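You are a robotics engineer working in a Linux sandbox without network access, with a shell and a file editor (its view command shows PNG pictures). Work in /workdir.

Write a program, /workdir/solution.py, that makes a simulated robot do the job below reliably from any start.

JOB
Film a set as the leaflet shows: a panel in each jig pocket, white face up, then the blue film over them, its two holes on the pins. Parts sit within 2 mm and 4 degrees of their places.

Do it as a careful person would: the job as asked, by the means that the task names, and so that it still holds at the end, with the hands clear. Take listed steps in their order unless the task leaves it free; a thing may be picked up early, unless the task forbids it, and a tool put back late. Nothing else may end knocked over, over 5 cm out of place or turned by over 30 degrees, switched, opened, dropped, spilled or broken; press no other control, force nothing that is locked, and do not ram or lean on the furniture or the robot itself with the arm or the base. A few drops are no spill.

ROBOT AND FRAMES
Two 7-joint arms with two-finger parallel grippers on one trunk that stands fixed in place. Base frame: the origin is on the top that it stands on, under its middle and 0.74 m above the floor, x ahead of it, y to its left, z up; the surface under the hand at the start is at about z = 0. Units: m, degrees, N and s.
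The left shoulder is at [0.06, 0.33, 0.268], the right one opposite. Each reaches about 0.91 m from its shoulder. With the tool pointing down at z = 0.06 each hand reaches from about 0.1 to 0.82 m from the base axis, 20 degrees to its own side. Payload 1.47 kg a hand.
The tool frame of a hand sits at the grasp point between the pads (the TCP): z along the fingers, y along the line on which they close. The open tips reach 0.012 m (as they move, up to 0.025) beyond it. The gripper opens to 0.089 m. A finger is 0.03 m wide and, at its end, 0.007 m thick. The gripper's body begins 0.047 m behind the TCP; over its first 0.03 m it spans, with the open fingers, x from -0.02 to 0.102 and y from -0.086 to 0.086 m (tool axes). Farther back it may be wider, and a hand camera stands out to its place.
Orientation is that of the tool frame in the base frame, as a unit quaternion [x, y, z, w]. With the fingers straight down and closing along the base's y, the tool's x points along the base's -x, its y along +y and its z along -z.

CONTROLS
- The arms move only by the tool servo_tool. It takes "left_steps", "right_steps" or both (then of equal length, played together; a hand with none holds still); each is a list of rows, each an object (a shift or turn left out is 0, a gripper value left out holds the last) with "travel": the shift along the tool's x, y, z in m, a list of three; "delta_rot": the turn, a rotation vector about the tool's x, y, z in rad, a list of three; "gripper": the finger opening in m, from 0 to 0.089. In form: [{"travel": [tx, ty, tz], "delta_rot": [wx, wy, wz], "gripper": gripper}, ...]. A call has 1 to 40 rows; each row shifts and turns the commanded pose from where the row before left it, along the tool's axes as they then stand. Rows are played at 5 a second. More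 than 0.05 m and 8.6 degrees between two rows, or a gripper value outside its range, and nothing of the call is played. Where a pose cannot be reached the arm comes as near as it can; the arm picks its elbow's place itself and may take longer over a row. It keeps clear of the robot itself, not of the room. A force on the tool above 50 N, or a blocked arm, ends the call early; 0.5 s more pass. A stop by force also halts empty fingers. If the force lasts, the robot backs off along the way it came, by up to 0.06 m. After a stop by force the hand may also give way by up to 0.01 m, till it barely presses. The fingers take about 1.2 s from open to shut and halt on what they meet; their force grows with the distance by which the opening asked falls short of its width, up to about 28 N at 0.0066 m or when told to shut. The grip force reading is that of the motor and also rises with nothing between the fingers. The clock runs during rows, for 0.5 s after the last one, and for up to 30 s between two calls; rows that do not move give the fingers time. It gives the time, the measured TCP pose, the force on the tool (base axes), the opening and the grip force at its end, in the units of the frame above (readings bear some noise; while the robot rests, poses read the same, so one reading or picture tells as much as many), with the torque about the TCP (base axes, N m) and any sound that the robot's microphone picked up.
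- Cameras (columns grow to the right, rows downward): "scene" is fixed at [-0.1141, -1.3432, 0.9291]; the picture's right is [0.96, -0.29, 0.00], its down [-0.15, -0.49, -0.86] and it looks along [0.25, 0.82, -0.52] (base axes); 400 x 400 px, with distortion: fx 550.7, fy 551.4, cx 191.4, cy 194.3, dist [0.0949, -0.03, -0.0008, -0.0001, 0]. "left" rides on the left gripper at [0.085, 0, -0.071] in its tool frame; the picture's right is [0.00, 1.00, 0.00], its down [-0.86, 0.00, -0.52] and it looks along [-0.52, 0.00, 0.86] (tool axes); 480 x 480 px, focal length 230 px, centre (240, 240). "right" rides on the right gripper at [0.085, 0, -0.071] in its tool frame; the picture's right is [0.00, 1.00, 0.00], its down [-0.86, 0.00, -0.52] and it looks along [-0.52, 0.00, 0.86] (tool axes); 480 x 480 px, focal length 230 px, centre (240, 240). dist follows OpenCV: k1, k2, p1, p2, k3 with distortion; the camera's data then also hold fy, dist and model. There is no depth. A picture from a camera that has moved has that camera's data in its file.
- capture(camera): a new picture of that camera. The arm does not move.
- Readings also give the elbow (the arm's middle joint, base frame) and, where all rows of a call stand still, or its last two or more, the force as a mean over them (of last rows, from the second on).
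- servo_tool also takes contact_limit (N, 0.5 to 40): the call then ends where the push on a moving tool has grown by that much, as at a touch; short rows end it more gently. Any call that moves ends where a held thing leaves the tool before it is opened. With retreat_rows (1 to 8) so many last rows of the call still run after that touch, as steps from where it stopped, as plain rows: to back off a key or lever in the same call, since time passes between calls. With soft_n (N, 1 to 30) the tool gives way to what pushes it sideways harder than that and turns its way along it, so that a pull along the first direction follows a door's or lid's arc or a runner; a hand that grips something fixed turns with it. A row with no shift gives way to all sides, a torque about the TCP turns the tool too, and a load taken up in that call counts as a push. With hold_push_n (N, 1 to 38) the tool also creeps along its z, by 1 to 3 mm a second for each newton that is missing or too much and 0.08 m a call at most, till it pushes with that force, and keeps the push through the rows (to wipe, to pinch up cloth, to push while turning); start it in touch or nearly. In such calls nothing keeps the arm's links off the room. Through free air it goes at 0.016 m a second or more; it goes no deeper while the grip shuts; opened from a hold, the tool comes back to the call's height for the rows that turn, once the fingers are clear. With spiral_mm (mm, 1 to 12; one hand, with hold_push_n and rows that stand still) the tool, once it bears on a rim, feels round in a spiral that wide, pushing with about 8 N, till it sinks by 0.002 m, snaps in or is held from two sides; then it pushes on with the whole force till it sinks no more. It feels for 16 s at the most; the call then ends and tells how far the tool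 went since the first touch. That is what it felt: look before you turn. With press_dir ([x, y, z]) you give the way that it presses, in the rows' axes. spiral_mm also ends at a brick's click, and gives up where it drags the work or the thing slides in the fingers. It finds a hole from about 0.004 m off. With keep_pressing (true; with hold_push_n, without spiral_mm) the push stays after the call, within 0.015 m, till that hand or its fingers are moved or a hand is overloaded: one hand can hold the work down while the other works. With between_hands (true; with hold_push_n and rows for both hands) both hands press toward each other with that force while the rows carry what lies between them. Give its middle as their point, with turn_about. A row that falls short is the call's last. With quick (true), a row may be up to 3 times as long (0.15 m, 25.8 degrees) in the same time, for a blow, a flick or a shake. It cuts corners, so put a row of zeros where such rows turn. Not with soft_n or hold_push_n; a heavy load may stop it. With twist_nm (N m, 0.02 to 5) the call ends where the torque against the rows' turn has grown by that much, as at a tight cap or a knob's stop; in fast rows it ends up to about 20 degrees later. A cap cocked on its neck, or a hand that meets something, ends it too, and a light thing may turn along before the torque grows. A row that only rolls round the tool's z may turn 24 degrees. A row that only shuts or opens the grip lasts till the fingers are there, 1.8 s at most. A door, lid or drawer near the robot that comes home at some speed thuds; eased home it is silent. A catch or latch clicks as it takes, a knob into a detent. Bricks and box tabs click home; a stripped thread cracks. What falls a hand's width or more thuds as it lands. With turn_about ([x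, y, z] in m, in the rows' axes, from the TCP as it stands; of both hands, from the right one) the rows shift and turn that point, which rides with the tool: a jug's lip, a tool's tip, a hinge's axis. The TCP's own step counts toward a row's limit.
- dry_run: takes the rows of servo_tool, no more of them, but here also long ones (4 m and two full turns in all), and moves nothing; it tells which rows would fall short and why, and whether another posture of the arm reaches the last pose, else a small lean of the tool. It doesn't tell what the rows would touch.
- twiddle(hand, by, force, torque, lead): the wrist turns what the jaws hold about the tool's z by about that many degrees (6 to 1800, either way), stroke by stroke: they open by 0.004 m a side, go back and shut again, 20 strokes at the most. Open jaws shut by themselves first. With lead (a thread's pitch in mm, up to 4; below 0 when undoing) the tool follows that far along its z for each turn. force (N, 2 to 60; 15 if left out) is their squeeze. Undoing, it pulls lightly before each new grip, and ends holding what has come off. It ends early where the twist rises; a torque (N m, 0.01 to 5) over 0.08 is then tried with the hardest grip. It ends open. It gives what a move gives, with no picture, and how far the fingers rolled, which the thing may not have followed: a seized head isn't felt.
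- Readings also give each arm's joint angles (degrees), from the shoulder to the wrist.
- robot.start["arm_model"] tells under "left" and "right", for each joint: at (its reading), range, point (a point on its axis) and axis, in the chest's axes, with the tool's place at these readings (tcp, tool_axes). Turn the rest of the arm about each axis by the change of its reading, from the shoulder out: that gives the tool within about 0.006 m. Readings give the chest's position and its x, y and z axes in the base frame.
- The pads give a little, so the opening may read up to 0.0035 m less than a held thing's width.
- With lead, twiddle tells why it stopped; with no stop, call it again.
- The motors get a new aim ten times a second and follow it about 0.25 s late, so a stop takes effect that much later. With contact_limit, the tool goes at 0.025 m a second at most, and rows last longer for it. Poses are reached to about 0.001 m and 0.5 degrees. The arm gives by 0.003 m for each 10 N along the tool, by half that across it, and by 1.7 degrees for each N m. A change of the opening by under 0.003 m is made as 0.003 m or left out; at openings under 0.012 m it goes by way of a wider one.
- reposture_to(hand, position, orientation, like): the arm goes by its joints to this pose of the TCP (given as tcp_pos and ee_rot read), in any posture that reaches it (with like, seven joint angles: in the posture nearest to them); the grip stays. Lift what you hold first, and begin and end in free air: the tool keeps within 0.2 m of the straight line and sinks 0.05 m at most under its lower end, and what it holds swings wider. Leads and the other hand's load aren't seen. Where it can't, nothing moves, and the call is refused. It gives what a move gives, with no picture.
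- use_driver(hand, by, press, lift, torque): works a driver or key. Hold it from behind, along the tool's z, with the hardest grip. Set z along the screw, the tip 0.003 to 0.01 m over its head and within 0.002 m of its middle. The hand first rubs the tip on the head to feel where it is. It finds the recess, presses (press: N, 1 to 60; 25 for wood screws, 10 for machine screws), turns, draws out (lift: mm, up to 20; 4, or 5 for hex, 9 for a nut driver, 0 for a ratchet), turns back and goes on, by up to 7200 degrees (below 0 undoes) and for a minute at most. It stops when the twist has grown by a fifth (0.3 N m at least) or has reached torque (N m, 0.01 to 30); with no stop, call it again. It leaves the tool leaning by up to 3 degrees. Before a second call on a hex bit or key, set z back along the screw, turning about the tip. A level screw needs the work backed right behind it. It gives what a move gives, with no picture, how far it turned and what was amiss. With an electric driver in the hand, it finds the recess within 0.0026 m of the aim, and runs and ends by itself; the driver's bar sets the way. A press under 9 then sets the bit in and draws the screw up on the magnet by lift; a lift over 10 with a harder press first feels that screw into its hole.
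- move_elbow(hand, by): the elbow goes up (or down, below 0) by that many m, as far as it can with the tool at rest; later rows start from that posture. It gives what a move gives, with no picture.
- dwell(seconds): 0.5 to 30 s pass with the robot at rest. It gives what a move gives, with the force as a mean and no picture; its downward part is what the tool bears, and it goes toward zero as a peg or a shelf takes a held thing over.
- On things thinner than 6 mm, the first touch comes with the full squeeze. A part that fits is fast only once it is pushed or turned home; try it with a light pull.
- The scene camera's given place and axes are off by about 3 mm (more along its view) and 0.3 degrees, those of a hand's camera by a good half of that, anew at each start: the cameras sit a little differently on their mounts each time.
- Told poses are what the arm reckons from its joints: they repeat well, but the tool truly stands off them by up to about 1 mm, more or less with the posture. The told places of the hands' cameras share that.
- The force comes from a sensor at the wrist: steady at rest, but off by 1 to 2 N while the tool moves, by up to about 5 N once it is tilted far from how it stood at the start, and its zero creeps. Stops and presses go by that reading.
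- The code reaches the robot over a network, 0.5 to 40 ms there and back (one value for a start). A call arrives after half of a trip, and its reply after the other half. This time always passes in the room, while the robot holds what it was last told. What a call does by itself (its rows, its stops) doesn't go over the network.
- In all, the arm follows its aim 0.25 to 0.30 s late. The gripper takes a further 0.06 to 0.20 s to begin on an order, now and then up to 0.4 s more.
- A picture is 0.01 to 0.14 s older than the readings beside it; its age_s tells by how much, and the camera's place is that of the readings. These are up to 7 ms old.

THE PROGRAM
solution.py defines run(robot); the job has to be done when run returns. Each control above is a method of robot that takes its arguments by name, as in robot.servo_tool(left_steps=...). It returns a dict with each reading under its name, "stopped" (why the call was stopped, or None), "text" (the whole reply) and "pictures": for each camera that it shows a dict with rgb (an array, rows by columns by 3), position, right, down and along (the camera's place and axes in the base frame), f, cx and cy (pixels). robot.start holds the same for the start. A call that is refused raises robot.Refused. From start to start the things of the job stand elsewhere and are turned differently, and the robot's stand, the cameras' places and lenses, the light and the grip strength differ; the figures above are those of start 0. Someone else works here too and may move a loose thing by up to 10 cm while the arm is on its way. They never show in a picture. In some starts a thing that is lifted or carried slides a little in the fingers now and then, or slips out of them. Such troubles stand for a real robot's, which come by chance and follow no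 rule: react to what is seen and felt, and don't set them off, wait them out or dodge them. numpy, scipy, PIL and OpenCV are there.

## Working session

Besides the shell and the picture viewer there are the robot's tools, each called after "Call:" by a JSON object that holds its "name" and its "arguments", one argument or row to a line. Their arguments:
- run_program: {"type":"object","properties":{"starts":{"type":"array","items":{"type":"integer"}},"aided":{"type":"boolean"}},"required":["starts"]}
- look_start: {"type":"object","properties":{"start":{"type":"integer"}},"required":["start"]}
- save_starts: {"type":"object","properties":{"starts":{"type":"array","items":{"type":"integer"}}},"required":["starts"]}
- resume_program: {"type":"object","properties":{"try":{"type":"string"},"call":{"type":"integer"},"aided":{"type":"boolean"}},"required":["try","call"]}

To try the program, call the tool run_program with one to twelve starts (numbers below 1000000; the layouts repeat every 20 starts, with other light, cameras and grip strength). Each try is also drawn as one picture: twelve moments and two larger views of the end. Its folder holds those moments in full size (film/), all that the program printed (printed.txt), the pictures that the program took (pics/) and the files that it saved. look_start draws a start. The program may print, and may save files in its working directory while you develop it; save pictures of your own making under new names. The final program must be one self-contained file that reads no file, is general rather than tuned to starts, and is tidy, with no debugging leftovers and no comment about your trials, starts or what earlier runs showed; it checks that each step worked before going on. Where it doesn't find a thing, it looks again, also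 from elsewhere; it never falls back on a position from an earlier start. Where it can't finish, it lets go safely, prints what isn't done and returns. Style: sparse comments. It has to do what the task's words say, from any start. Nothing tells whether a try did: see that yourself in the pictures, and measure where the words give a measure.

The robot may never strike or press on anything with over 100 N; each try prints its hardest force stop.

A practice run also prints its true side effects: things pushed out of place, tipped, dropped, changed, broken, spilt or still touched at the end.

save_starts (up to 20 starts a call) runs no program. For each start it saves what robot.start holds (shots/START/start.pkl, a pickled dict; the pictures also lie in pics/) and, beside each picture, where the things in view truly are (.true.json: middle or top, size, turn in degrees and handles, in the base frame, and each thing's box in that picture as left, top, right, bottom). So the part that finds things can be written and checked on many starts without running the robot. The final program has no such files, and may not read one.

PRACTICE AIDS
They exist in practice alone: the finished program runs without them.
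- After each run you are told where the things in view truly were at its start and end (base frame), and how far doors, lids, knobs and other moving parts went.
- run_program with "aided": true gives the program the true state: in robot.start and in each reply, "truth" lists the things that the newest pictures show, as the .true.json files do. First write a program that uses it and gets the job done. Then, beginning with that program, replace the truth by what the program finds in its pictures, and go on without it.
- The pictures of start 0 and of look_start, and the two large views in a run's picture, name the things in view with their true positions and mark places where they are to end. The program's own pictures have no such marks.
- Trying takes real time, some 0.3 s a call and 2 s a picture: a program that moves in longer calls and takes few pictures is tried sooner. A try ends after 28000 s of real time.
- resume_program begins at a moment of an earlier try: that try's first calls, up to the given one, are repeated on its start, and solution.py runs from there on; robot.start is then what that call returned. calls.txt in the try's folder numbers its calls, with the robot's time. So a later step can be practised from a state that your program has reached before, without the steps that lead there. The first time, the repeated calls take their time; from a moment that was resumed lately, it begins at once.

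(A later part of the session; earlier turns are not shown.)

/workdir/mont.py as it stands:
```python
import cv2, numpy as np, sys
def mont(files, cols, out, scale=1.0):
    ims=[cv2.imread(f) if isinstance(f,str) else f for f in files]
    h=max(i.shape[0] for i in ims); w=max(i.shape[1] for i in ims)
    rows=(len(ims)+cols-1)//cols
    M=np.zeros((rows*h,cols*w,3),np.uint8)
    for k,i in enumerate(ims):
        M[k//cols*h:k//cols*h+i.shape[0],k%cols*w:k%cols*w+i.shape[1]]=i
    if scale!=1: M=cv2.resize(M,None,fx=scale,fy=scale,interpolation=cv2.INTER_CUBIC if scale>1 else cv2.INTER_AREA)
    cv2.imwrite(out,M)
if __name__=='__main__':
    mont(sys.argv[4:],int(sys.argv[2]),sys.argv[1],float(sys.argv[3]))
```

```bash
cd /workdir && cat parts/view.py parts/jig.py parts/film.py
```

```text
"""Lays six light panels into the jig's pockets, then the blue film over them on the jig's pins."""
import itertools
from collections import namedtuple

import cv2
import numpy as np
from scipy.ndimage import gaussian_filter1d
from scipy.optimize import least_squares
from scipy.spatial.transform import Rotation as Rot

UP = np.array([0.0, 0.0, 1.0])
CAMERA_PLACE = np.array([0.085, 0.0, -0.071])
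CAMERA_AXES = np.array([[0, 1, 0], [-0.8563, 0, -0.5165], [-0.5165, 0, 0.8563]])


def turn(yaw):
    return Rot.from_euler('z', yaw, degrees=True)


def down(yaw=0.0, pitch=0.0, roll=0.0):
    """Tool orientation with the fingers down; at yaw 0 the camera is on the robot's side."""
    return turn(yaw) * Rot.from_quat([0, 1, 0, 0]) * Rot.from_euler('YX', [pitch, roll], degrees=True)


def wrap(angle, period=360.0):
    return (angle + period / 2) % period - period / 2


def attitude(pose):
    """A pose is (x, y, z, yaw), with two tilts after that if the thing isn't level."""
    return Rot.from_euler('ZYX', [*pose[3:], 0, 0][:3], degrees=True)


def place(pose, points):
    return attitude(pose).apply(points) + np.asarray(pose[:3])


def pose_of(position, rot):
    return np.concatenate([position, rot.as_euler('ZYX', degrees=True)])


def tip_reach(opening):
    """How far the fingertips stand out beyond the TCP."""
    return np.sqrt(0.0539 ** 2 - (opening / 2 - 0.0095) ** 2) - 0.0287


def box_corners(xs, ys, zs):
    return np.array([[x, y, z] for x in xs for y in ys for z in zs], float)


class View:
    """A hand camera's picture. `mount` is how far the camera truly sits off its told place, in its own axes."""

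    def __init__(self, pic, tool, opening, mount):
        self.rgb = np.ascontiguousarray(pic['rgb'][:, :, :3])
        self.grey = self.rgb.min(axis=2).astype(np.float32)
        _, green, blue = cv2.split(cv2.GaussianBlur(self.rgb.astype(np.float32), (0, 0), 0.7))
        self.blue = np.clip((blue - green) / (blue + 10), 0.02, 0.18) / 0.16 - 0.125
        self.f, self.centre = pic['f'], np.array([pic['cx'], pic['cy']]) - 0.5
        self.axes = np.array([pic['right'], pic['down'], pic['along']], float)
        self.pos = pic['position'] + mount @ self.axes
        self.tcp, self.rot = tool
        self.free = self.unhidden(opening)

    def project(self, points):
        local = (np.asarray(points) - self.pos) @ self.axes.T
        return self.centre + self.f * local[..., :2] / np.maximum(local[..., 2:], 1e-4)

    def ray(self, pixel):
        flat = (np.asarray(pixel, float) - self.centre) / self.f
        return np.concatenate([flat, np.ones_like(flat[..., :1])], axis=-1) @ self.axes

    def on_plane(self, pixel, z):
        ray = self.ray(pixel)
        return self.pos + ray * (z - self.pos[2]) / np.minimum(ray[..., 2:], -1e-3)

    def outline(self, points):
        """Mask of the pixels that the convex hull of some points covers."""
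        mask = np.zeros(self.grey.shape, np.uint8)
        hull = cv2.convexHull(np.clip(self.project(points), -5000, 5000).round().astype(np.int32))
        return cv2.fillConvexPoly(mask, hull, 1) > 0

    def unhidden(self, opening):
        half, tip = opening / 2, tip_reach(opening)
        hidden = np.zeros(self.grey.shape, bool)
        hidden[392:] = True
        for side in (-1, 1):
            for ys, zs in (((half - 0.003, half + 0.010), (tip - 0.05, tip + 0.002)),
                           ((half - 0.003, half + 0.016), (tip - 0.05, tip - 0.015)),
                           ((half - 0.003, half + 0.024), (tip - 0.06, tip - 0.035)),
                           ((half, 0.09), (tip - 0.075, tip - 0.055))):
                part = box_corners((-0.017, 0.018), side * np.array(ys), zs)
                hidden |= self.outline(self.tcp + self.rot.apply(part))
        return (~hidden).astype(np.float32)

    def sample(self, image, points):
        pixels = self.project(points).astype(np.float32)
        return cv2.remap(image, pixels[..., 0], pixels[..., 1], cv2.INTER_LINEAR)


class Grid:
    """A level raster in the base frame: rows run along its x, columns along its y."""

    def __init__(self, pose, half, cell):
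        self.pose, self.cell = np.array(pose, float), cell
        self.middle = np.round(np.array(half) / cell)
        rows, cols = np.indices((2 * self.middle + 1).astype(int))
        self.points = self.at(rows.ravel(), cols.ravel()).reshape(*rows.shape, 3)

    def at(self, row, col):
        return place(self.pose, np.stack([row - self.middle[0], col - self.middle[1], 0 * row], axis=-1) * self.cell)


def edge_pixels(view, points, along):
    """Pixels of points on edges, and the picture's direction across each edge."""
    pixels = view.project(points)
    tangent = view.project(points + along * 0.001) - pixels
    return pixels, tangent[:, ::-1] * [1, -1] / (np.linalg.norm(tangent, axis=1, keepdims=True) + 1e-9)


def find_edges(view, image, points, normals, reach, least, free=None):
    """Seeks a fall in brightness along each normal: which have one, its pixel and its direction there."""
    count = 31
    offsets = np.linspace(-reach, reach, count)
    lines = points[:, None] + normals[:, None] * offsets[None, :, None]
    along = np.cross(normals, UP)[:, None] * 0.0008
    profile = np.mean([view.sample(image, lines + k * along) for k in (-1, 0, 1)], axis=0)
    seen = view.sample(view.free if free is None else free, lines).min(axis=1) > 0.99
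    fall = -gaussian_filter1d(profile, 1.5, axis=1, order=1, mode='nearest')
    peak = fall.argmax(axis=1)
    weight = np.maximum(fall - 0.5 * fall.max(axis=1, keepdims=True), 0) + 1e-9
    weight *= np.abs(np.arange(count) - peak[:, None]) <= 6
    found = points + normals * (weight @ offsets / weight.sum(axis=1))[:, None]
    good = seen & (peak > 1) & (peak < count - 2) & (profile[:, :4].mean(axis=1) - profile[:, -4:].mean(axis=1) > least)
    return good, *edge_pixels(view, found, np.cross(normals, UP))


def rectangle_edges(half_x, half_y, margin, spacing):
    """Points along the four sides of a level rectangle, with their outward normals."""
    points, normals = [], []
    for axis, (out, length) in enumerate(((half_x, half_y), (half_y, half_x))):
        for side in (-1, 1):
            for s in np.linspace(margin - length, length - margin, int(2 * (length - margin) / spacing) + 1):
                point, normal = np.zeros(3), np.zeros(3)
                point[axis], point[1 - axis], normal[axis] = side * out, s, side
                points.append(point)
                normals.append(normal)
    return np.array(points), np.array(normals)


# The jig: x runs away from the robot, z from the table. Each pocket is two lipped blocks.
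POCKETS = np.array([[x, y, 0.015] for x in (0.056, 0.0, -0.056) for y in (0.0465, -0.0465)])
PLATE_TOP, FLOOR, LIP = 0.006, 0.012, 0.0144
BLOCK = (0.0225, 0.014)
PANEL_WIDTH, PANEL_LENGTH, FACE = 0.038, 0.077, (0.0179, 0.0374)


def jig_edges():
    points, normals, tops = [], [], []
    for pocket in POCKETS:
        for side in (-1, 1):
            p, n = rectangle_edges(*BLOCK, 0.004, 0.004)
            points.append(p + [pocket[0], pocket[1] + side * 2 * BLOCK[1], 0])
            normals.append(n)
            tops.append(np.where(n[:, 1] == -side, FLOOR, LIP))
    return np.concatenate(points), np.concatenate(normals), np.concatenate(tops)


def match(grid, image, seen, template):
    """Best correlation of a template with the seen part of a raster, and where its middle then lies."""
    def total(values, weights):
        return cv2.filter2D(values * seen, -1, weights.astype(np.float32), borderType=cv2.BORDER_CONSTANT)

    whole = np.ones_like(template)
    count = np.maximum(total(1, whole), 1)
    mean, level = total(image, whole) / count, total(1, template) / count
    spread = (total(image ** 2, whole) / count - mean ** 2) * (total(1, template ** 2) / count - level ** 2)
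    score = (total(image, template) / count - mean * level) / np.sqrt(np.maximum(spread, 1e-4)) * count / whole.size
    row, col = np.unravel_index(score.argmax(), score.shape)
    return score[row, col], grid.at(row, col)


def mosaic(views, grid, channel):
    """Mean of a channel of some views on a raster, and where any of them sees it."""
    weights = [(view.sample(view.free, grid.points) > 0.99).astype(np.float32) for view in views]
    total = sum(view.sample(channel(view), grid.points) * w for view, w in zip(views, weights))
    return total / np.maximum(sum(weights), 1), np.minimum(sum(weights), 1)


def spot_jig(view):
    """Rough pose of the jig from the pattern of its pale blocks, with the score of that pattern."""
    best = (-1, None)
    brightness = np.log(view.rgb[:, :, 2].astype(np.float32) + 20)
    u, v = np.meshgrid(np.arange(-44, 45) * 0.002, np.arange(-48, 49) * 0.002, indexing='ij')
    off_u, off_v = (np.abs(wrap(u, 0.056)), np.abs(np.abs(np.abs(v) - 0.0465) - 0.028))
    template = 1.0 * ((off_u < BLOCK[0]) & (off_v < BLOCK[1]))
    for yaw in sorted(range(-24, 25, 4), key=abs):
        grid = Grid((0.32, -0.03, FLOOR, yaw), (0.3, 0.45), 0.002)
        image, seen = mosaic([view], grid, lambda view: brightness)
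        score, middle = match(grid, image, seen, template)
        if score > best[0]:
            best = (score, np.array([middle[0], middle[1], 0.0, yaw]))
    return best


def fit_jig(view, pose, reaches=(0.003, 0.002), hidden=None):
    """The jig's pose as this view has it, or None."""
    points, normals, tops = jig_edges()
    free = view.free if hidden is None else view.free * ~hidden
    pose = np.array(pose, float)
    for reach in reaches:
        outward = turn(pose[3]).apply(normals)
        facing = ((view.pos - place(pose, points)) * outward).sum(axis=1) > 0
        points[:, 2] = np.where(facing, PLATE_TOP, tops)
        good, pixels, across = find_edges(view, view.grey, place(pose, points), outward, reach, 18, free)
        if min((good & (normals[:, axis] != 0)).sum() for axis in (0, 1)) < 15:
            return None
        fit = least_squares(lambda q: ((view.project(place(q, points[good])) - pixels[good]) * across[good]).sum(axis=1),
                            pose, loss='cauchy', f_scale=0.4, x_scale=[0.001, 0.001, 0.001, 1])
        pose = fit.x
    return pose if np.median(np.abs(fit.fun)) < 0.6 and abs(pose[2]) < 0.008 else None


def spot_panels(view, middle, half):
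    """Poses of the white panel faces in a patch of the table."""
    grid = Grid((middle[0], middle[1], POCKETS[0, 2], 0), half, 0.001)
    image, seen = mosaic([view], grid, lambda view: view.grey)
    found = []
    for level in (0.62, 0.8, 0.9):
        white = ((image > level * np.percentile(image[seen > 0], 99)) & (seen > 0)).astype(np.uint8)
        white = cv2.morphologyEx(white, cv2.MORPH_OPEN, np.ones((5, 5), np.uint8))
        for contour in cv2.findContours(white, cv2.RETR_EXTERNAL, cv2.CHAIN_APPROX_SIMPLE)[0]:
            (col, row), (width, length), angle = cv2.minAreaRect(contour)
            if width > length:
                width, length, angle = length, width, angle + 90
            if 30 < width < 45 and 64 < length < 86 and cv2.contourArea(contour) > 0.85 * width * length:
                pose = np.append(grid.at(row, col), wrap(90 - angle, 180))
                if all(np.linalg.norm(pose[:2] - other[:2]) > 0.02 for other in found):
                    found.append(pose)
    return found


def face_edges(view, points, normals, along, reach):
    """The first step down in brightness on the way out over a panel's rim."""
    step, lag = np.linalg.norm(points.mean(axis=0) - view.pos) / view.f / 3, 8
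    offsets = np.arange(-reach - lag * step, reach, step)
    lines = points[:, None] + normals[:, None] * offsets[None, :, None]
    profile = np.mean([view.sample(view.grey, lines + k * 3 * step * along[:, None]) for k in range(-3, 4)], axis=0) + 1
    margin = profile[:, lag:] / profile[:, :-lag] - 0.91
    first, rows = (margin < 0).argmax(axis=1), np.arange(len(points))
    before, after = margin[rows, first - 1], margin[rows, first]
    found = points + normals * (offsets[lag + first] + step * after / np.maximum(before - after, 1e-6))[:, None]
    return first > 0, *edge_pixels(view, found, along)


def fit_face(view, pose, reaches, firm):
    """Pose of a panel's white face, or None; `firm` weighs the height given, per mm."""
    points, normals = rectangle_edges(*FACE, 0.004, 0.002)
    given = np.array([*pose, 0, 0][:6], float)
    q = np.append(given, 0.0)
    for reach in reaches:
        rot = attitude(q[:6])
        good, pixels, across = face_edges(view, place(q[:6], points), rot.apply(normals), rot.apply(np.cross(normals, UP)), reach)
        if good.sum() < 30:
            return None

        def misfit(q):
            error = view.project(place(q[:6], points[good] + normals[good] * q[6])) - pixels[good]
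            return np.concatenate([(error * across[good]).sum(axis=1),
                                   [(q[2] - given[2]) * 1000 * firm, q[6] * 3000], (q[4:6] - given[4:]) * 0.1])

        fit = least_squares(misfit, q, loss='soft_l1' if reach > 0.004 else 'cauchy', f_scale=0.5,
                            x_scale=[0.001, 0.001, 0.001, 1, 1, 1, 0.001])
        q = fit.x
    close = np.zeros(len(points), bool)
    close[good] = np.abs(fit.fun[:-4]) < 0.9
    sides = sorted(close[(normals == side).all(axis=1)].mean() for side in np.unique(normals, axis=0))
    middle = view.sample(view.grey, place(q[:6], np.outer(np.linspace(-0.033, 0.033, 17), [0, 1, 0]))[None])[0]
    even = np.abs(np.diff(np.log(middle + 1))).max() < 0.3
    return q[:6] if sides[0] > 0.25 and sides[1] > 0.4 and even else None


def fit_panel(view, pose, firm=0.15):
    """Seeks a panel close to a pose first, so that a pocket's rim isn't taken for its own."""
    fit = fit_face(view, pose, (0.003, 0.002, 0.0012), firm)
    return fit_face(view, pose, (0.011, 0.005, 0.003, 0.0015), firm) if fit is None else fit


# The film: it has the jig's axes when it lies right, with a tab and a hole at each end.
FILM = (0.080, 0.106)
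HOLE = np.array([-0.056, 0.098, 0.0])
RING = 0.006
FLAP = np.array([0.008, -0.0055, 0.0])  # from a tab's foot to the middle of its grey flap on the film


def end_of(film, side):
    return np.append(place(film, [0, side * FILM[1], 0]), film[3])


def spot_film(views, middle, half):
    """Rough pose of the film, up to half a turn, and how well its shape matches. Glare moves between views."""
    best = (-1, None)
    grid = Grid((middle[0], middle[1], 0.005, 0), (half, half), 0.004)
    seen = [view.sample(view.free, grid.points) > 0.99 for view in views]
    blue = np.max([view.sample(view.blue, grid.points) * free for view, free in zip(views, seen)], axis=0)
    u, v = np.meshgrid(*[np.arange(-38, 39) * 0.004] * 2, indexing='ij')
    for yaw in range(-90, 90, 4):
        cos, sin = np.cos(np.radians(yaw)), np.sin(np.radians(yaw))
        out = np.maximum(np.abs(cos * u + sin * v) - FILM[0], np.abs(cos * v - sin * u) - FILM[1])
        template = np.where(out < 0, 1.0, -1.0 * (out < 0.02)) / (out < 0).sum()
        score = cv2.filter2D(blue, -1, template, borderType=cv2.BORDER_CONSTANT)
        row, col = np.unravel_index(score.argmax(), score.shape)
        if score[row, col] > best[0]:
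            best = (score[row, col], np.append(grid.at(row, col), yaw))
    return best


def fit_outline(views, pose, points, normals, reaches, firm):
    """Fits points of the film's rim to the ends of the blue. Gives the pose and which points agree with it."""
    given, pose = pose[2], np.array(pose, float)
    for reach in reaches:
        edges = [find_edges(view, view.blue, place(pose, points), attitude(pose).apply(normals), reach, 0.3) for view in views]

        def errors(q):
            return [((view.project(place(q, points)) - pixels) * across).sum(axis=1) * good
                    for view, (good, pixels, across) in zip(views, edges)]

        pose = least_squares(lambda q: np.append(errors(q), (q[2] - given) * 1000 * firm), pose,
                             loss='soft_l1' if reach > 0.007 else 'cauchy', x_scale=[0.001, 0.001, 0.001, 1]).x
    return pose, np.any([good & (np.abs(error) < 2.5) for error, (good, _, _) in zip(errors(pose), edges)], axis=0)


def fit_end(views, end, side):
    """Pose of the foot of one tab, from the film's rim around it, or None."""
    points, normals = rectangle_edges(*FILM, 0.006, 0.003)
    points[:, 1] -= side * FILM[1]
    keep = (np.abs(points[:, 1]) < 0.06) & (np.abs(points[:, 0]) > 0.022)
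    pose, agree = fit_outline(views, end, points[keep], normals[keep], (0.009, 0.005), 0.3)
    shares = [agree[normals[keep] @ way > 0.5].mean() for way in ([0, side, 0], [1, 0, 0], [-1, 0, 0])]
    return pose if shares[0] > 0.35 and max(shares[1:]) > 0.35 else None


def fit_flap(views, end, side):
    """Corrects the place of a tab's foot by crossing the lines of sight to its flap. None if two views don't show it."""
    u, v = np.meshgrid(np.arange(-44, 45) * 0.0005, np.arange(-20, 21) * 0.0005 * side, indexing='ij')
    flap = (np.abs(u) < 0.016) & (v > -0.0055) & (v < 0.002)
    around = (v < 0.002) & ~flap
    middle = place(end, FLAP * [1, side, 1])
    for _ in range(3):
        grid, across, eyes = Grid((*middle, end[3]), (0.04, 0.018), 0.0005), [], []
        for view in views:
            score = cv2.filter2D(view.sample(view.blue, grid.points), -1, around / around.sum() - flap / flap.sum())[44:-44, 20:-20]
            row, col = np.unravel_index(score.argmax(), score.shape)
            if score[row, col] > 0.55:
                ray = grid.at(row + 44, col + 20) - view.pos
                across.append(np.eye(3) - np.outer(ray, ray) / (ray @ ray))
                eyes.append(across[-1] @ view.pos)
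        if len(eyes) < 2:
            return None
        middle = np.linalg.solve(sum(across) + 1e-5 * np.eye(3), sum(eyes) + 1e-5 * middle)
    foot = middle - turn(end[3]).apply(FLAP * [1, side, 1])
    return np.append(foot, end[3]) if np.linalg.norm(foot - end[:3]) < 0.025 else None


def spot_ring(view, centre, half):
    """Where near a point a pale ring stands out best from blue all round it, and by how much."""
    grid = Grid((*centre, 0), (half + 0.01, half + 0.01), 0.0005)
    image = view.sample(np.log(view.grey + 20), grid.points)
    u, v = np.meshgrid(*[np.arange(-20, 21) * 0.0005] * 2, indexing='ij')
    radius, sector = np.hypot(u, v), (np.arctan2(v, u) // (np.pi / 3)) % 6
    scores = []
    for k in range(6):
        inner, outer = [(radius > low) & (radius < high) & (sector == k) for low, high in ((0.0035, 0.0055), (0.0068, 0.009))]
        scores.append(cv2.filter2D(image, -1, inner / inner.sum() - outer / outer.sum())[20:-20, 20:-20])
    score = np.sort(scores, axis=0)[:3].mean(axis=0) * (view.sample(view.free, grid.points)[20:-20, 20:-20] > 0.99)
    row, col = np.unravel_index(score.argmax(), score.shape)
    return score[row, col], grid.at(row + 20, col + 20)


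def read_film(views, rough):
    """The film's pose, with its holes' side told apart, or None."""
    film, agree = fit_outline(views, rough, *rectangle_edges(*FILM, 0.008, 0.005), (0.016, 0.008, 0.005), 0.3)
    turns = [film + [0, 0, 0, yaw] for yaw in (0, 180)]
    scores = [sum(max(spot_ring(view, place(pose, HOLE * [1, side, 1]), 0.009)[0] for view in views) for side in (1, -1))
              for pose in turns]
    if agree.mean() < 0.4 or abs(scores[0] - scores[1]) < 0.15:
        return None
    film[3] = wrap(turns[int(scores[1] > scores[0])][3])
    return film


def fit_ring(view, centre):
    """Middle of the white ring round a hole, its depth judged by its width, and how squashed it looks; or None."""
    found = spot_ring(view, centre, 0.014)[1]
    angles = np.radians(np.arange(0, 360, 10))
    normals = np.stack([np.cos(angles), np.sin(angles), 0 * angles], axis=1)
    ring = np.append(found, 0.0)

    def rim(q):
        return q[:3] + RING * normals * [1 - q[3], 1, 1]

    for reach in (0.002, 0.0015):
        good, pixels, across = find_edges(view, view.grey, rim(ring), normals, reach, 15)
        if good.sum() < 23:
            return None
        fit = least_squares(lambda q: np.append(((view.project(rim(q)) - pixels) * across).sum(axis=1)[good], (q[2] - centre[2]) * 20),
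                            ring, loss='cauchy', f_scale=0.3, x_scale=[0.001, 0.001, 0.001, 0.1])
        ring = fit.x
    return ring if np.median(np.abs(fit.fun)) < 0.22 else None
```

```bash
cd /workdir && cat parts/panels.py
```

```text
class Unfinished(Exception):
    """The job can't be carried on."""


Grip = namedtuple('Grip', 'hand yaw pitch width cost')
# Tilted, so that only the fingers' corners dip: they fit the gap in a pocket's side.
SIDE_GRIPS = [Grip(hand, yaw, pitch, PANEL_WIDTH, cost)
              for hand, yaw, pitch, cost in (('left', 90, 20, 0), ('left', -90, 20, 0.5), ('left', -90, 40, 2),
                                             ('right', -90, 20, 3), ('right', 90, 20, 4))]
# Only for fetching a panel from a place that no side grip reaches.
END_GRIPS = [Grip(hand, yaw, 45, PANEL_LENGTH, 6) for hand in SIDE for yaw in (0, 180)]


def grip_on(panel, grip):
    rot = attitude(panel) * down(grip.yaw, grip.pitch)
    corner = place(panel, turn(grip.yaw).apply([0.00024 * (45 - grip.pitch), 0, -0.0065]))
    return corner - rot.apply([-0.015, 0, tip_reach(grip.width)]), rot


def tool_for(pose, held):
    rot = attitude(pose) * attitude(held).inv()
    return pose[:3] - rot.apply(held[:3]), rot


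def sits_in(panel, jig, pocket, slack=1.0):
    if panel is None:
        return False
    off = attitude(jig).inv().apply(panel[:3] - place(jig, pocket))
    return (np.abs([*off[:2], wrap(panel[3] - jig[3], 180), *panel[4:]]) < slack * np.array([0.0012, 0.0013, 1.2, 2.0, 1.3])).all()


class Panels:
    """Puts a panel into each pocket, the far row first."""

    def __init__(self, arms, jig):
        self.arms, self.jig = arms, jig
        self.seated = [False] * len(POCKETS)
        self.misses = []

    def fill(self):
        """Ends with all panels seen seated. True if there was any to put in."""
        loose = []
        for turns in range(24):
            loose = loose or self.survey()
            if all(self.seated):
                return turns > 0
            if not loose:
                break
            index = self.seated.index(False)
            pocket = np.append(place(self.jig, POCKETS[index]), self.jig[3])
            pick, grip = self.choose(loose, pocket)
            panel = loose.pop(pick)
            held = self.take(panel, grip)
            if held is None:
                self.misses.append((panel, grip))
            elif grip in END_GRIPS:
                lean = attitude(panel[:4]) * turn(grip.yaw)
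                self.set_down(grip, held, np.append(panel[:3] + lean.apply([0.08, 0, 0]), panel[3]))
            elif self.carry(grip, held, pocket):
                self.seated[index] = self.seat(grip, held, POCKETS[index])
            else:
                self.misses += [(panel, grip)] * self.holds(grip)
                self.set_down(grip, held, panel[:4])
            if not self.seated[index] or all(self.seated):
                loose = []
        raise Unfinished(f'{self.seated.count(False)} of the pockets have no panel seated, and the film is not on')

    def choose(self, loose, pocket):
        """Which panel to take for a pocket, and how. Those lying on the jig come first."""
        def cost(panel, grip):
            ends = [panel[:4]] + [pocket] * (grip in SIDE_GRIPS)
            missed = sum(other == grip and np.linalg.norm(where[:2] - panel[:2]) < 0.02 for where, other in self.misses)
            return grip.cost + 3 * missed + sum(self.arms.strain(grip.hand, *grip_on(pose, grip)) for pose in ends)

        def order(pick):
            distance = np.linalg.norm((loose[pick][:2] - pocket[:2]) * [2, 1])
            return distance + (grips[pick] in END_GRIPS) - 2 * (np.abs(loose[pick][:2] - self.jig[:2]).max() < 0.15)

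        grips = [min(SIDE_GRIPS + END_GRIPS, key=lambda grip: cost(panel, grip)) for panel in loose]
        pick = min(range(len(loose)), key=order)
        log('choose', mm(loose[pick][:4]).round(), grips[pick], [round(float(cost(loose[pick], g)), 1) for g in SIDE_GRIPS + END_GRIPS])
        return pick, grips[pick]

    def survey(self):
        """Checks that the seated panels are still in, and gives the poses of the others."""
        arms = self.arms
        arms.make_room('left', down(90), 0.08)
        view = arms.look_down('left', self.jig, 0.21, 90, 10)
        jig = self.seen_jig(view)
        fits = [fit_panel(view, np.append(place(jig, pocket), jig[3])) for pocket in POCKETS]
        self.seated = [done and sits_in(fit, jig, pocket, 2.2) for done, fit, pocket in zip(self.seated, fits, POCKETS)]
        taken = [fit for fit, done in zip(fits, self.seated) if done]
        loose = []

        def note(panels):
            for panel in panels:
                if panel is not None and all(np.linalg.norm(panel[:2] - other[:2]) > 0.015 for other in taken + loose):
                    loose.append(panel)

        note(fits + spot_panels(view, jig, (0.14, 0.16)))
        for offset, yaw in (((0, 0.26), 90), ((0, 0.12), 45), ((0, 0.38), 90), ((-0.1, 0.1), 135), ((0, -0.12), 90)):
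            if len(taken) + len(loose) >= len(POCKETS):
                break
            spot = self.jig[:2] + offset
            note(spot_panels(arms.look_down('left', spot, 0.39, yaw), spot, (0.24, 0.24)))
        log('seated', self.seated, [mm(p[:4]).round() for p in loose])
        return loose

    def seen_jig(self, view, hidden=None):
        fit = fit_jig(view, self.jig, hidden=hidden)
        return fit if fit is not None and np.linalg.norm(fit[:2] - self.jig[:2]) < 0.003 else self.jig

    def holds(self, grip):
        return bool(abs(self.arms.opening(grip.hand) - grip.width) < 0.0025 and self.arms.state[grip.hand + '_gripper_force'] > 4)

    def let_go(self, grip):
        self.arms.grip({grip.hand: grip.width + 0.009})
        self.arms.shift(grip.hand, UP * 0.028, 0.015)

    def take(self, panel, grip):
        """Lifts a panel. Gives its pose in the tool's frame, or None."""
        arms, hand = self.arms, grip.hand
        arms.make_room(hand, grip_on(panel, grip)[1], 0.06)
        if abs(arms.opening(hand) - grip.width - 0.009) > 0.003:
            arms.grip({hand: grip.width + 0.009})
        for _ in range(3):
            position, rot = grip_on(panel[:4], grip)
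            position[2] = max(position[2], 0.037) + 0.026
            if arms.aim[hand][0][2] > 0.12:
                arms.swing(hand, np.append(position[:2], arms.aim[hand][0][2]), rot)
            arms.go(hand, position, rot)
            view = arms.look(hand)
            guesses = [panel] + [p for p in spot_panels(view, panel, (0.07, 0.08)) if np.linalg.norm(p[:2] - panel[:2]) < 0.025]
            fit = next((fit for fit in (fit_panel(view, guess, firm=0.05) for guess in guesses) if fit is not None), None)
            log('panel', mm(panel), '->', mm(fit))
            if fit is None or not arms.reached(hand, position):
                return None
            fit[3] = panel[3] + wrap(fit[3] - panel[3], 180)
            steady = np.linalg.norm(fit[:3] - panel[:3]) < 0.007 and abs(fit[3] - panel[3]) < 5
            panel = fit if np.abs(fit[4:]).max() > 2.5 else fit[:4]
            if steady:
                break
        position, rot = grip_on(panel, grip)
        arms.go(hand, position + UP * 0.011, rot)
        if arms.reached(hand, position + UP * 0.011):
            arms.go(hand, position, rot, 0.001, contact_limit=2.5)
        log('  down', mm(arms.pose(hand)[0] - position), arms.force(hand))
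        if np.linalg.norm(arms.pose(hand)[0] - position) < 0.0055:
            arms.grip({hand: grip.width - 0.004})
        if not self.holds(grip):
            self.let_go(grip)
            return None
        position, rot = arms.pose(hand)
        held = pose_of(rot.inv().apply(panel[:3] - position), rot.inv() * attitude(panel))
        arms.shift(hand, UP * (max(0.042, panel[2] + 0.012) - panel[2]), 0.012)
        return held

    def carry(self, grip, held, pose):
        """Brings the held panel over a pose. True if it got there."""
        position, rot = tool_for(pose, held)
        self.arms.swing(grip.hand, position + UP * 0.027, rot)
        if not self.holds(grip): both('  LOST')
        return self.holds(grip) and self.arms.reached(grip.hand, position + UP * 0.027)

    def set_down(self, grip, held, pose):
        if self.holds(grip):
            self.carry(grip, held, pose)
        if self.holds(grip):
            self.arms.shift(grip.hand, -UP * 0.045, 0.002, contact_limit=2.0)
        self.let_go(grip)

    def seat(self, grip, held, pocket):
        """Centres the held panel over a pocket, lowers it till it touches and lets go. True if it then sits."""
        arms, jig, hand = self.arms, self.jig, grip.hand
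        for height in (0.027, 0.006, 0.006, 0.006):
            position, rot = tool_for(np.append(place(jig, pocket), jig[3]), held)
            if height < 0.01:
                arms.settle({hand: (position + UP * height, rot)}, 0.0005, 4)
            if not self.holds(grip):
                both('  LOST')
                self.let_go(grip)
                return False
            view = arms.look(hand)
            panel = fit_panel(view, pose_of(view.tcp + view.rot.apply(held[:3]), view.rot * attitude(held)), firm=0.3)
            if panel is None:
                both('  no fit in hand')
                continue
            jig = self.seen_jig(view, view.outline(place(panel, box_corners((-0.022, 0.022), (-0.042, 0.042), (0, -0.003)))))
            held = pose_of(view.rot.inv().apply(panel[:3] - view.tcp), view.rot.inv() * attitude(panel))
            off = panel[:2] - place(jig, pocket)[:2]
            log('  held', mm(held), 'off', mm(off), panel[3:] , 'jig', mm(jig))
            if height < 0.01 and np.abs(off).max() < 0.0007 and abs(panel[3] - jig[3]) < 0.7:
                break
        arms.go(hand, position - UP * 0.003, rot, 0.0005, contact_limit=2.0)
        log('  touch', mm(arms.pose(hand)[0] - position))
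        self.let_go(grip)
        view = arms.look(hand)
        jig = self.seen_jig(view)
        panel = fit_panel(view, np.append(place(jig, pocket), jig[3]))
        log('  placed', None if panel is None else (mm(panel[:3] - place(jig, pocket)), panel[3:]), sits_in(panel, jig, pocket))
        return sits_in(panel, jig, pocket)
```

Call:
{"name": "run_program", "arguments": {
  "starts": [10,11,12,13]
}}

```text
start 10: the program ran to its end; ended at 513 s after 321 calls; force stops 0; side effects: none; picture: runs/041_start10/film.png
truly, at the start (base frame, m): framed light panel middle [0.369, 0.201, 0.014], turned -90.0 degrees; framed light panel middle [0.364, 0.105, 0.014], turned -83.0 degrees; framed light panel middle [0.292, 0.2, 0.014], turned -90.0 degrees; framed light panel middle [0.305, 0.102, 0.014], turned -86.0 degrees; framed light panel middle [0.228, 0.203, 0.014], turned -89.0 degrees; framed light panel middle [0.246, 0.106, 0.014], turned -92.0 degrees; blue tabbed film middle [0.03, -0.561, 0.013], turned -135.0 degrees; filming leaflet middle [0.533, -0.071, 0.133], turned -95.0 degrees
truly, at the end (base frame, m): framed light panel middle [0.245, -0.166, 0.014], turned -90.0 degrees; framed light panel middle [0.356, -0.073, 0.014], turned -90.0 degrees; framed light panel middle [0.3, -0.167, 0.014], turned -90.0 degrees; framed light panel middle [0.356, -0.166, 0.014], turned -90.0 degrees; framed light panel middle [0.244, -0.074, 0.014], turned -90.0 degrees; framed light panel middle [0.3, -0.074, 0.014], turned -90.0 degrees; blue tabbed film middle [0.3, 0.163, 0.025], turned -90.0 degrees
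  [short] left [299.67 -73.86  63.8 ] 0.9 0.4 stopped in row 5 (left hand): the held thing left the tool; the commanded pose is now the  [-58.2, -58.2, 106.9, 106.7, 43.6, 76.5, 121.5]
  LOST
  [short] right [299.82 213.47 310.  ] 824.4 51.0 stopped in row 27 (right hand): the held thing left the tool; the commanded pose is now th [-98.1, -36.0, 29.1, 131.0, 16.7, 81.9, 52.6]
Not done: the film is not on the pins

start 11: the program ran to its end; ended at 188 s after 95 calls; force stops 0; side effects: none; picture: runs/041_start11/film.png
truly, at the start (base frame, m): framed light panel middle [0.419, 0.351, 0.014], turned -90.0 degrees; framed light panel middle [0.415, 0.253, 0.014], turned -94.0 degrees; framed light panel middle [0.349, 0.352, 0.014], turned -92.0 degrees; framed light panel middle [0.35, 0.246, 0.014], turned -91.0 degrees; framed light panel middle [0.277, 0.343, 0.014], turned -84.0 degrees; framed light panel middle [0.282, 0.247, 0.014], turned -90.0 degrees; blue tabbed film middle [0.56, -0.441, 0.013], turned -44.0 degrees; filming leaflet middle [0.573, 0.04, 0.133], turned -91.0 degrees
truly, at the end (base frame, m): framed light panel middle [0.419, 0.351, 0.014], turned -90.0 degrees; framed light panel middle [0.415, 0.253, 0.014], turned -94.0 degrees; framed light panel middle [0.349, 0.352, 0.014], turned -92.0 degrees; framed light panel middle [0.35, 0.246, 0.014], turned -91.0 degrees; framed light panel middle [0.277, 0.343, 0.014], turned -84.0 degrees; framed light panel middle [0.282, 0.247, 0.014], turned -90.0 degrees; blue tabbed film middle [0.342, -0.438, 0.016], turned 24.0 degrees
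  [short] right [ 365.22 -177.79  310.  ] 203.5 127.2 stopped in row 19 (right hand): the held thing left the tool; the commanded pose is now th [-14.1, -30.2, 4.1, 131.7, 1.9, 78.3, 53.9]
Not done: the film could not be laid out beside the jig

start 12: the program ran to its end; ended at 346 s after 262 calls; force stops 0; side effects: none; picture: runs/041_start12/film.png
truly, at the start (base frame, m): framed light panel middle [0.419, 0.151, 0.014], turned -90.0 degrees; framed light panel middle [0.425, 0.051, 0.014], turned -85.0 degrees; framed light panel middle [0.359, 0.145, 0.014], turned -88.0 degrees; framed light panel middle [0.343, 0.047, 0.014], turned -91.0 degrees; framed light panel middle [0.295, 0.147, 0.014], turned -92.0 degrees; framed light panel middle [0.282, 0.047, 0.014], turned -90.0 degrees; blue tabbed film middle [0.166, -0.55, 0.013], turned -71.0 degrees; filming leaflet middle [0.586, -0.151, 0.133], turned -95.0 degrees
truly, at the end (base frame, m): blue tabbed film middle [0.35, -0.17, 0.028], turned -90.0 degrees
  touched [350.88 214.89   9.43   0.14]
Done: six panels are seated and the film lies on both pins.

start 13: the program ran to its end; ended at 354 s after 264 calls; force stops 0; side effects: none; picture: runs/041_start13/film.png
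truly, at the start (base frame, m): framed light panel middle [0.419, 0.351, 0.014], turned -90.0 degrees; framed light panel middle [0.429, 0.249, 0.014], turned -91.0 degrees; framed light panel middle [0.349, 0.352, 0.014], turned -92.0 degrees; framed light panel middle [0.348, 0.253, 0.014], turned -92.0 degrees; framed light panel middle [0.283, 0.352, 0.014], turned -88.0 degrees; framed light panel middle [0.278, 0.255, 0.014], turned -97.0 degrees; blue tabbed film middle [0.222, -0.357, 0.015], turned 95.0 degrees; filming leaflet middle [0.574, 0.011, 0.133], turned -89.0 degrees
truly, at the end (base frame, m): blue tabbed film middle [0.35, 0.03, 0.028], turned -90.0 degrees
Done: six panels are seated and the film lies on both pins.
```

```bash
cd /workdir && grep -v "view\|short\|panel\|held\|touch \|placed\|choose\|down" runs/041_start10/log.txt | cut -c1-200 | tail -60; echo ------; grep -v "view" runs/041_start11/log.txt | cut -c1-220 | head -60
```

```text
cal [ 297.79 -118.15   -2.62    0.04]
cal [ 301.88 -118.05   -2.54    0.08]
mount [-2.07 -1.2  -3.03] [ 299.89 -120.13]
pin [ 300.51 -120.52   -0.87    0.11]
seated [False, False, False, False, False, False] [array([368., 200.,  15.,   0.]), array([364., 105.,  15.,   7.]), array([304., 101.,  15.,   4.]), array([292., 199.,  15.,   0.]), array([246., 106.
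  LOST
seated [np.True_, np.True_, False, False, False, False] [array([367., 200.,  15.,   0.]), array([291., 200.,  15.,   0.]), array([227., 202.,  15.,   0.]), array([290., -26.,  15.,  -1.])]
seated [np.True_, np.True_, np.True_, np.True_, np.True_, np.True_] []
film 0.9 [  27.3  -561.89    5.    -46.  ] [  25.68 -561.46    3.37  -45.42]
  strain 103.12488908031754 False
  plans [(1.6, -1, 0, [300.0, 150.0, 10.0, 0.0])]
  end right [ -46.82 -637.3     2.48  -45.37] None
  end right [ -46.46 -636.85    2.    -45.37] [ -46.14 -637.13    0.61  -45.37]
  laid 0.0 [ 0.3 -0.1  0.4] [ -73.9  -651.47  299.7 ]
film 0.92 [ 145.68 -597.46    5.     50.  ] [ 146.5  -597.52    1.93   51.99]
  strain 153.33794686495773 False
  plans [(1.6, -1, 0, [300.0, 150.0, 10.0, 0.0])]
  end right [ 235.68 -662.47    1.44   52.12] None
  end right [ 235.99 -662.46    1.06   52.16] [ 235.59 -662.57    0.71   52.16]
  laid 0.004 [0.6 2.5 2.6] [ 0.4  16.43 46.4 ]
film 0.79 [299.89 165.87   5.    -2.  ] [298.96 177.08  19.41   0.12]
  strain 0.44611425718888637 False
seated [np.True_, np.True_, np.True_, np.True_, np.True_, np.True_] []
  end left None None
  end left None None
  end left None None
  end left None None
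film 0.8 [298.96 165.08   5.    -2.  ] [299.04 157.41  17.98   0.11]
  strain 0.23208112725602315 False
seated [np.True_, np.True_, np.True_, np.True_, np.True_, np.True_] []
  end left [298.33 265.59  13.82   0.28] None
  end left [298.7  265.35  11.9    0.3 ] [298.59 265.39   7.28   0.3 ]
  end right None None
  end right None None
  end right None None
  end right None None
film 0.8 [299.04 165.41   5.    -2.  ] [299.49 176.27  18.86   0.08]
  strain 0.4064775775021939 False
seated [np.True_, np.True_, np.True_, np.True_, np.True_, np.True_] []
  end left None None
  end left None None
  end left None None
  end left None None
film 0.8 [299.49 168.27   5.    -2.  ] [299.42 177.43  18.51   0.17]
  strain 0.42997140596858757 False
seated [np.True_, np.True_, np.True_, np.True_, np.True_, np.True_] []
  end left None None
  end left None None
  end left None None
  end left None None
film 0.8 [299.42 165.43   5.    -2.  ] [299.48 157.77  17.38   0.13]
  strain 0.2203690836156953 False
seated [np.True_, np.True_, np.True_, np.True_, np.True_, np.True_] []
  end left [298.47 265.61  13.73   0.24] None
  end left [298.42 265.41  11.1    0.27] [299.15 265.46   5.19   0.27]
  end right None None
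  end right None None
  end right None None
  end right None None
end [array([221., 529., 331.]), array([ 221., -530.,  332.])]
------
jig 0.85923654 [352.  30.   0.   0.]
film 0.8 [ 556. -440.    5.   46.] [ 558.26 -441.62    0.24   46.31]
  strain 77.28748973713445 False
  plans [(0.4, -1, 0, [352.0, -240.0, 10.0, -12.0])]
  end right [ 638.13 -515.36    2.33   46.56] None
  end right [ 636.64 -515.94    1.57   46.47] [ 638.85 -512.82   -5.64   46.47]
  [short] right [ 365.22 -177.79  310.  ] 203.5 127.2 stopped in row 19 (right hand): the held thing left the tool; the commanded pose is now th [-14.1, -30.2, 4.1, 131.7, 1.9, 78.3, 53.9]
  laid 0.0 [0.2 0.  0. ] [ 52.34 -36.92 298.5 ]
film 0.72 [ 338.26 -437.62    5.    -66.  ] [ 339.77 -436.55    5.28  114.08]
  strain 437.0251919520303 False
  plans [(0.4, -1, 0, [352.0, -240.0, 10.0, -12.0])]
  end right [ 439.96 -394.7     9.32  114.4 ] None
  end right [ 439.14 -395.      9.04  115.32] [ 440.39 -394.58    4.62  115.32]
film 0.92 [ 339.77 -436.55    5.    -66.  ] [ 339.71 -437.66    5.55  113.4 ]
  strain 431.6682316363466 False
  plans [(0.4, -1, 0, [352.0, -240.0, 10.0, -12.0])]
  end right [ 440.76 -394.26    9.62  114.19] None
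  end right [ 440.17 -394.9     9.05  114.61] [ 440.97 -394.83    8.06  114.61]
film 0.91 [ 339.71 -437.66    5.    -66.  ] [ 340.3  -438.18    4.2   113.76]
  strain 435.2366531347939 False
  plans [(0.4, -1, 0, [352.0, -240.0, 10.0, -12.0])]
  end right [ 439.15 -394.51    8.49  114.33] None
  end right [ 438.06 -394.76    8.39  115.28] [ 439.84 -395.02    8.39  115.28]
film 0.92 [ 340.3  -438.18    5.    -66.  ] [ 340.36 -438.12    6.    113.77]
  strain 435.22304756822206 False
  plans [(0.4, -1, 0, [352.0, -240.0, 10.0, -12.0])]
  end right [ 440.15 -394.66    9.17  114.04] None
  end right [ 438.85 -395.05    8.51  115.41] None
  end right [ 438.88 -394.85    8.55  115.48] [ 441.1  -395.45    8.54  115.48]
end [array([220., 528., 329.]), array([ 220., -531.,  328.])]
```

View /workdir/runs/041_start10/film.png

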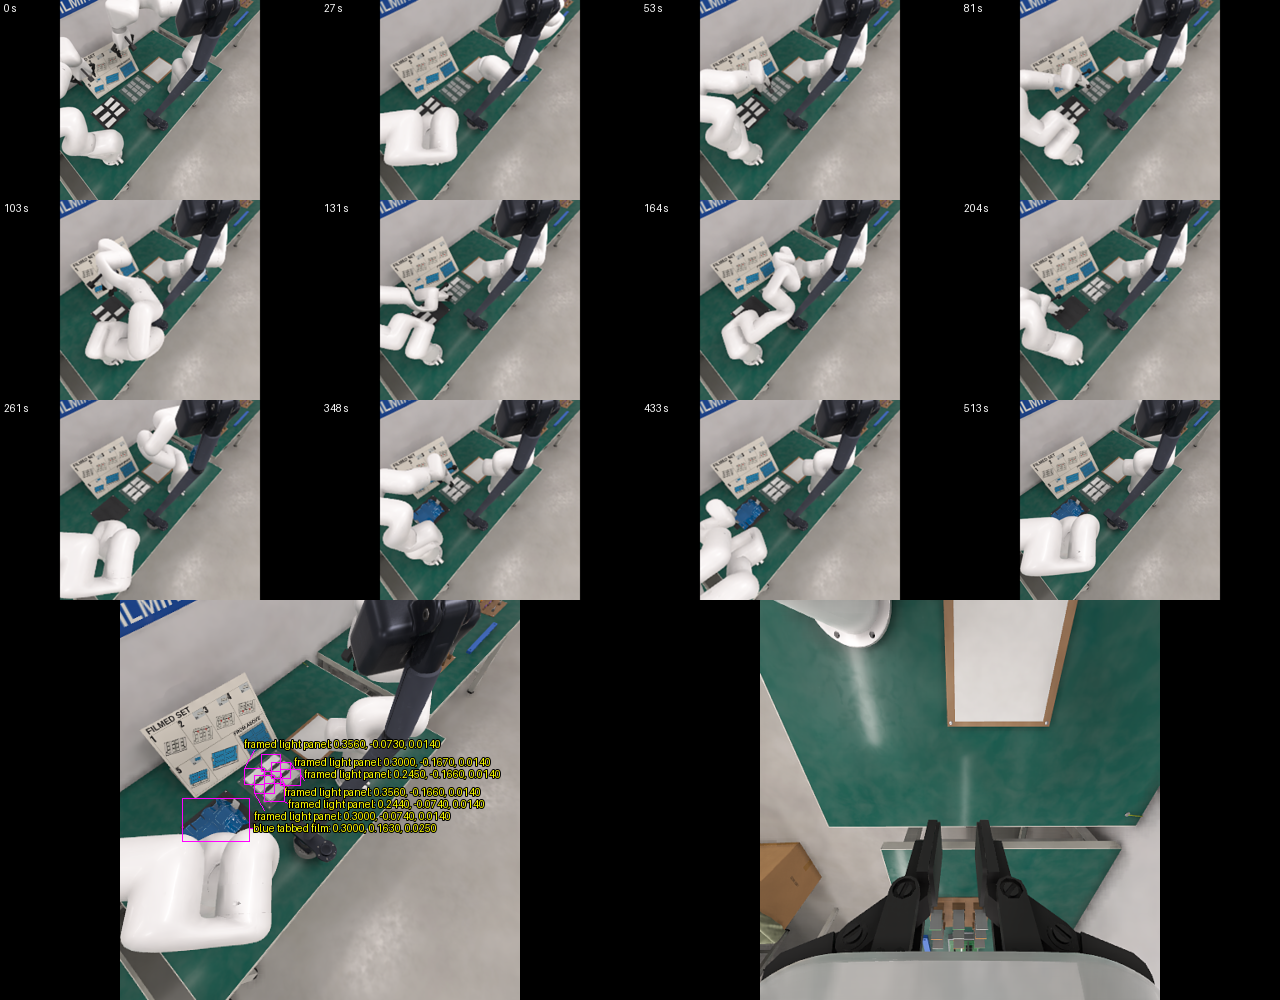

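View /workdir/runs/041_start11/film.png

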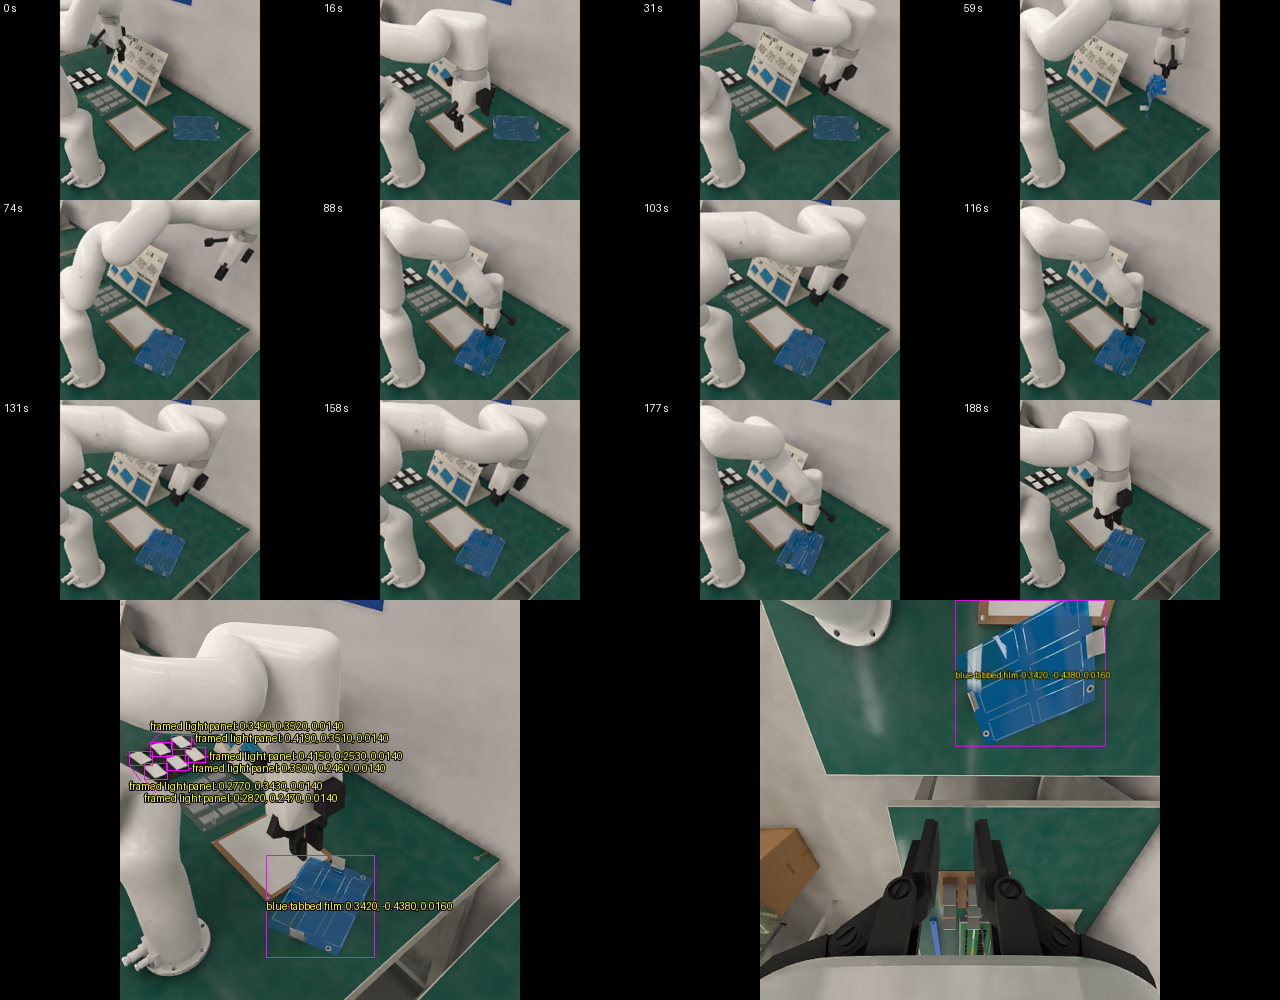

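```bash
cd /workdir && cat dev.py | head -50; ls runs/041_start11 | head -50; grep -n "" runs/041_start11/calls.txt | sed -n 20,62p | cut -c1-200
```

```text
import pickle,cv2,glob,numpy as np,json
from mont import mont
def L(run,n):
    return pickle.load(open(f'runs/{run}/{n}.pkl','rb'))[0]
def proj(pic,P):
    d=np.asarray(P,float)-pic['position']
    z=d@pic['along']
    return np.stack([pic['cx']+pic['f']*(d@pic['right'])/z,pic['cy']+pic['f']*(d@pic['down'])/z],-1)
def ortho(pic,x0,x1,y0,y1,z,res,grid=0.01):
    xs=np.arange(x1,x0,-res); ys=np.arange(y1,y0,-res)
    X,Y=np.meshgrid(xs,ys,indexing='ij')
    uv=proj(pic,np.stack([X,Y,np.full_like(X,z)],-1)).astype(np.float32)
    im=cv2.remap(np.ascontiguousarray(pic['rgb'][:,:,::-1]),uv[...,0]-.5,uv[...,1]-.5,cv2.INTER_CUBIC)
    if grid:
        for x in np.arange(np.ceil(x0/grid)*grid,x1,grid):
            r=int(round((x1-x)/res)); cv2.line(im,(0,r),(12,r),(0,255,255),1); cv2.putText(im,f'{x*1000:.0f}',(14,r+4),0,.35,(0,255,255))
            for y in np.arange(np.ceil(y0/grid)*grid,y1,grid):
                c=int(round((y1-y)/res)); im[max(r-1,0):r+1,max(c-1,0):c+1]=(0,0,255)
        for y in np.arange(np.ceil(y0/grid)*grid,y1,grid):
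            c=int(round((y1-y)/res)); cv2.line(im,(c,0),(c,12),(0,255,255),1); cv2.putText(im,f'{y*1000:.0f}',(c-10,24),0,.35,(0,255,255))
    return im
from lib import *
np.set_printoptions(suppress=True, precision=2, linewidth=200)
def V(run,n,m=None):
    d=glob.glob(f'runs/{run:03d}_*')[0] if isinstance(run,int) else 'runs/'+run
    t=pickle.load(open(glob.glob(f'{d}/v{n:03d}*.pkl')[0],'rb'))
    R=Rot.from_matrix(np.array([t[0]['right'],t[0]['down'],t[0]['along']]).T@CAMERA_AXES)
    return View(t[0],t[3] if len(t)>3 else (t[0]['position']-R.apply(CAMERA_PLACE),R),t[1],m if m is not None else t[2] if len(t)>2 else np.zeros(3))
def mm(p): return None if p is None else np.array(p) * ([1000, 1000, 1000, 1,1,1][:len(p)])
JIG={0:(.35,-.17),1:(.35,-.02),2:(.35,-.07),3:(.35,-.17),4:(.35,.13),5:(.35,-.17),6:(.35,-.02),7:(.35,.13),8:(.3,-.22),9:(.3,-.07),10:(.3,-.12),11:(.35,.03),12:(.35,-.17),13:(.35,.03),14:(.25,-.02),15:(.35,-.07),16:(.35,.03),17:(.3,-.12),18:(.35,-.17),19:(.25,-.07)}
def film_truth(s):
    t=[t for t in json.load(open(f'shots/{s%20}/pics/000_scene.true.json'))['things'] if t['name']=='blue tabbed film'][0]
    return np.array([t['centre'][0],t['centre'][1],0,wrap(t['yaw']+90)])
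def SV(s,n): return V(f'{11 if s<30 else 12:03d}_start{s}',n)
calls.txt
film
film.png
log.txt
pics
printed.txt
solution.py
v000_left_find_jig.pkl
v001_right_locate.pkl
v002_right_reach_tab.pkl
v003_right_reach_tab.pkl
v004_right_locate.pkl
v005_right_reach_tab.pkl
v006_right_reach_tab.pkl
v007_right_locate.pkl
v008_right_reach_tab.pkl
v009_right_reach_tab.pkl
v010_right_locate.pkl
v011_right_reach_tab.pkl
v012_right_reach_tab.pkl
v013_right_locate.pkl
v014_right_reach_tab.pkl
v015_right_reach_tab.pkl
v016_right_reach_tab.pkl
20:20 44.2 s servo_tool
21:21 45.0 s servo_tool
22:22 46.5 s servo_tool
23:23 59.3 s servo_tool
24:24 61.8 s servo_tool
25:25 66.1 s servo_tool
26:26 67.4 s servo_tool
27:27 68.6 s servo_tool
28:28 74.3 s servo_tool
29:29 74.3 s capture
30:30 76.1 s servo_tool
31:31 81.8 s servo_tool
32:32 83.3 s servo_tool
33:33 83.3 s capture
34:34 84.5 s servo_tool
35:35 84.5 s capture
36:36 85.3 s servo_tool
37:37 88.0 s servo_tool
38:38 88.8 s servo_tool
39:39 90.5 s servo_tool
40:40 92.0 s servo_tool
41:41 94.1 s servo_tool
42:42 95.5 s servo_tool
43:43 97.4 s servo_tool
44:44 102.9 s servo_tool
45:45 102.9 s capture
46:46 104.4 s servo_tool
47:47 110.0 s servo_tool
48:48 111.5 s servo_tool
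49:49 111.5 s capture
50:50 112.7 s servo_tool
51:51 112.7 s capture
52:52 113.5 s servo_tool
53:53 116.2 s servo_tool
54:54 117.0 s servo_tool
55:55 118.7 s servo_tool
56:56 120.6 s servo_tool
57:57 122.3 s servo_tool
58:58 123.7 s servo_tool
59:59 125.4 s servo_tool
60:60 131.0 s servo_tool
61:61 131.0 s capture
62:62 132.5 s servo_tool
```

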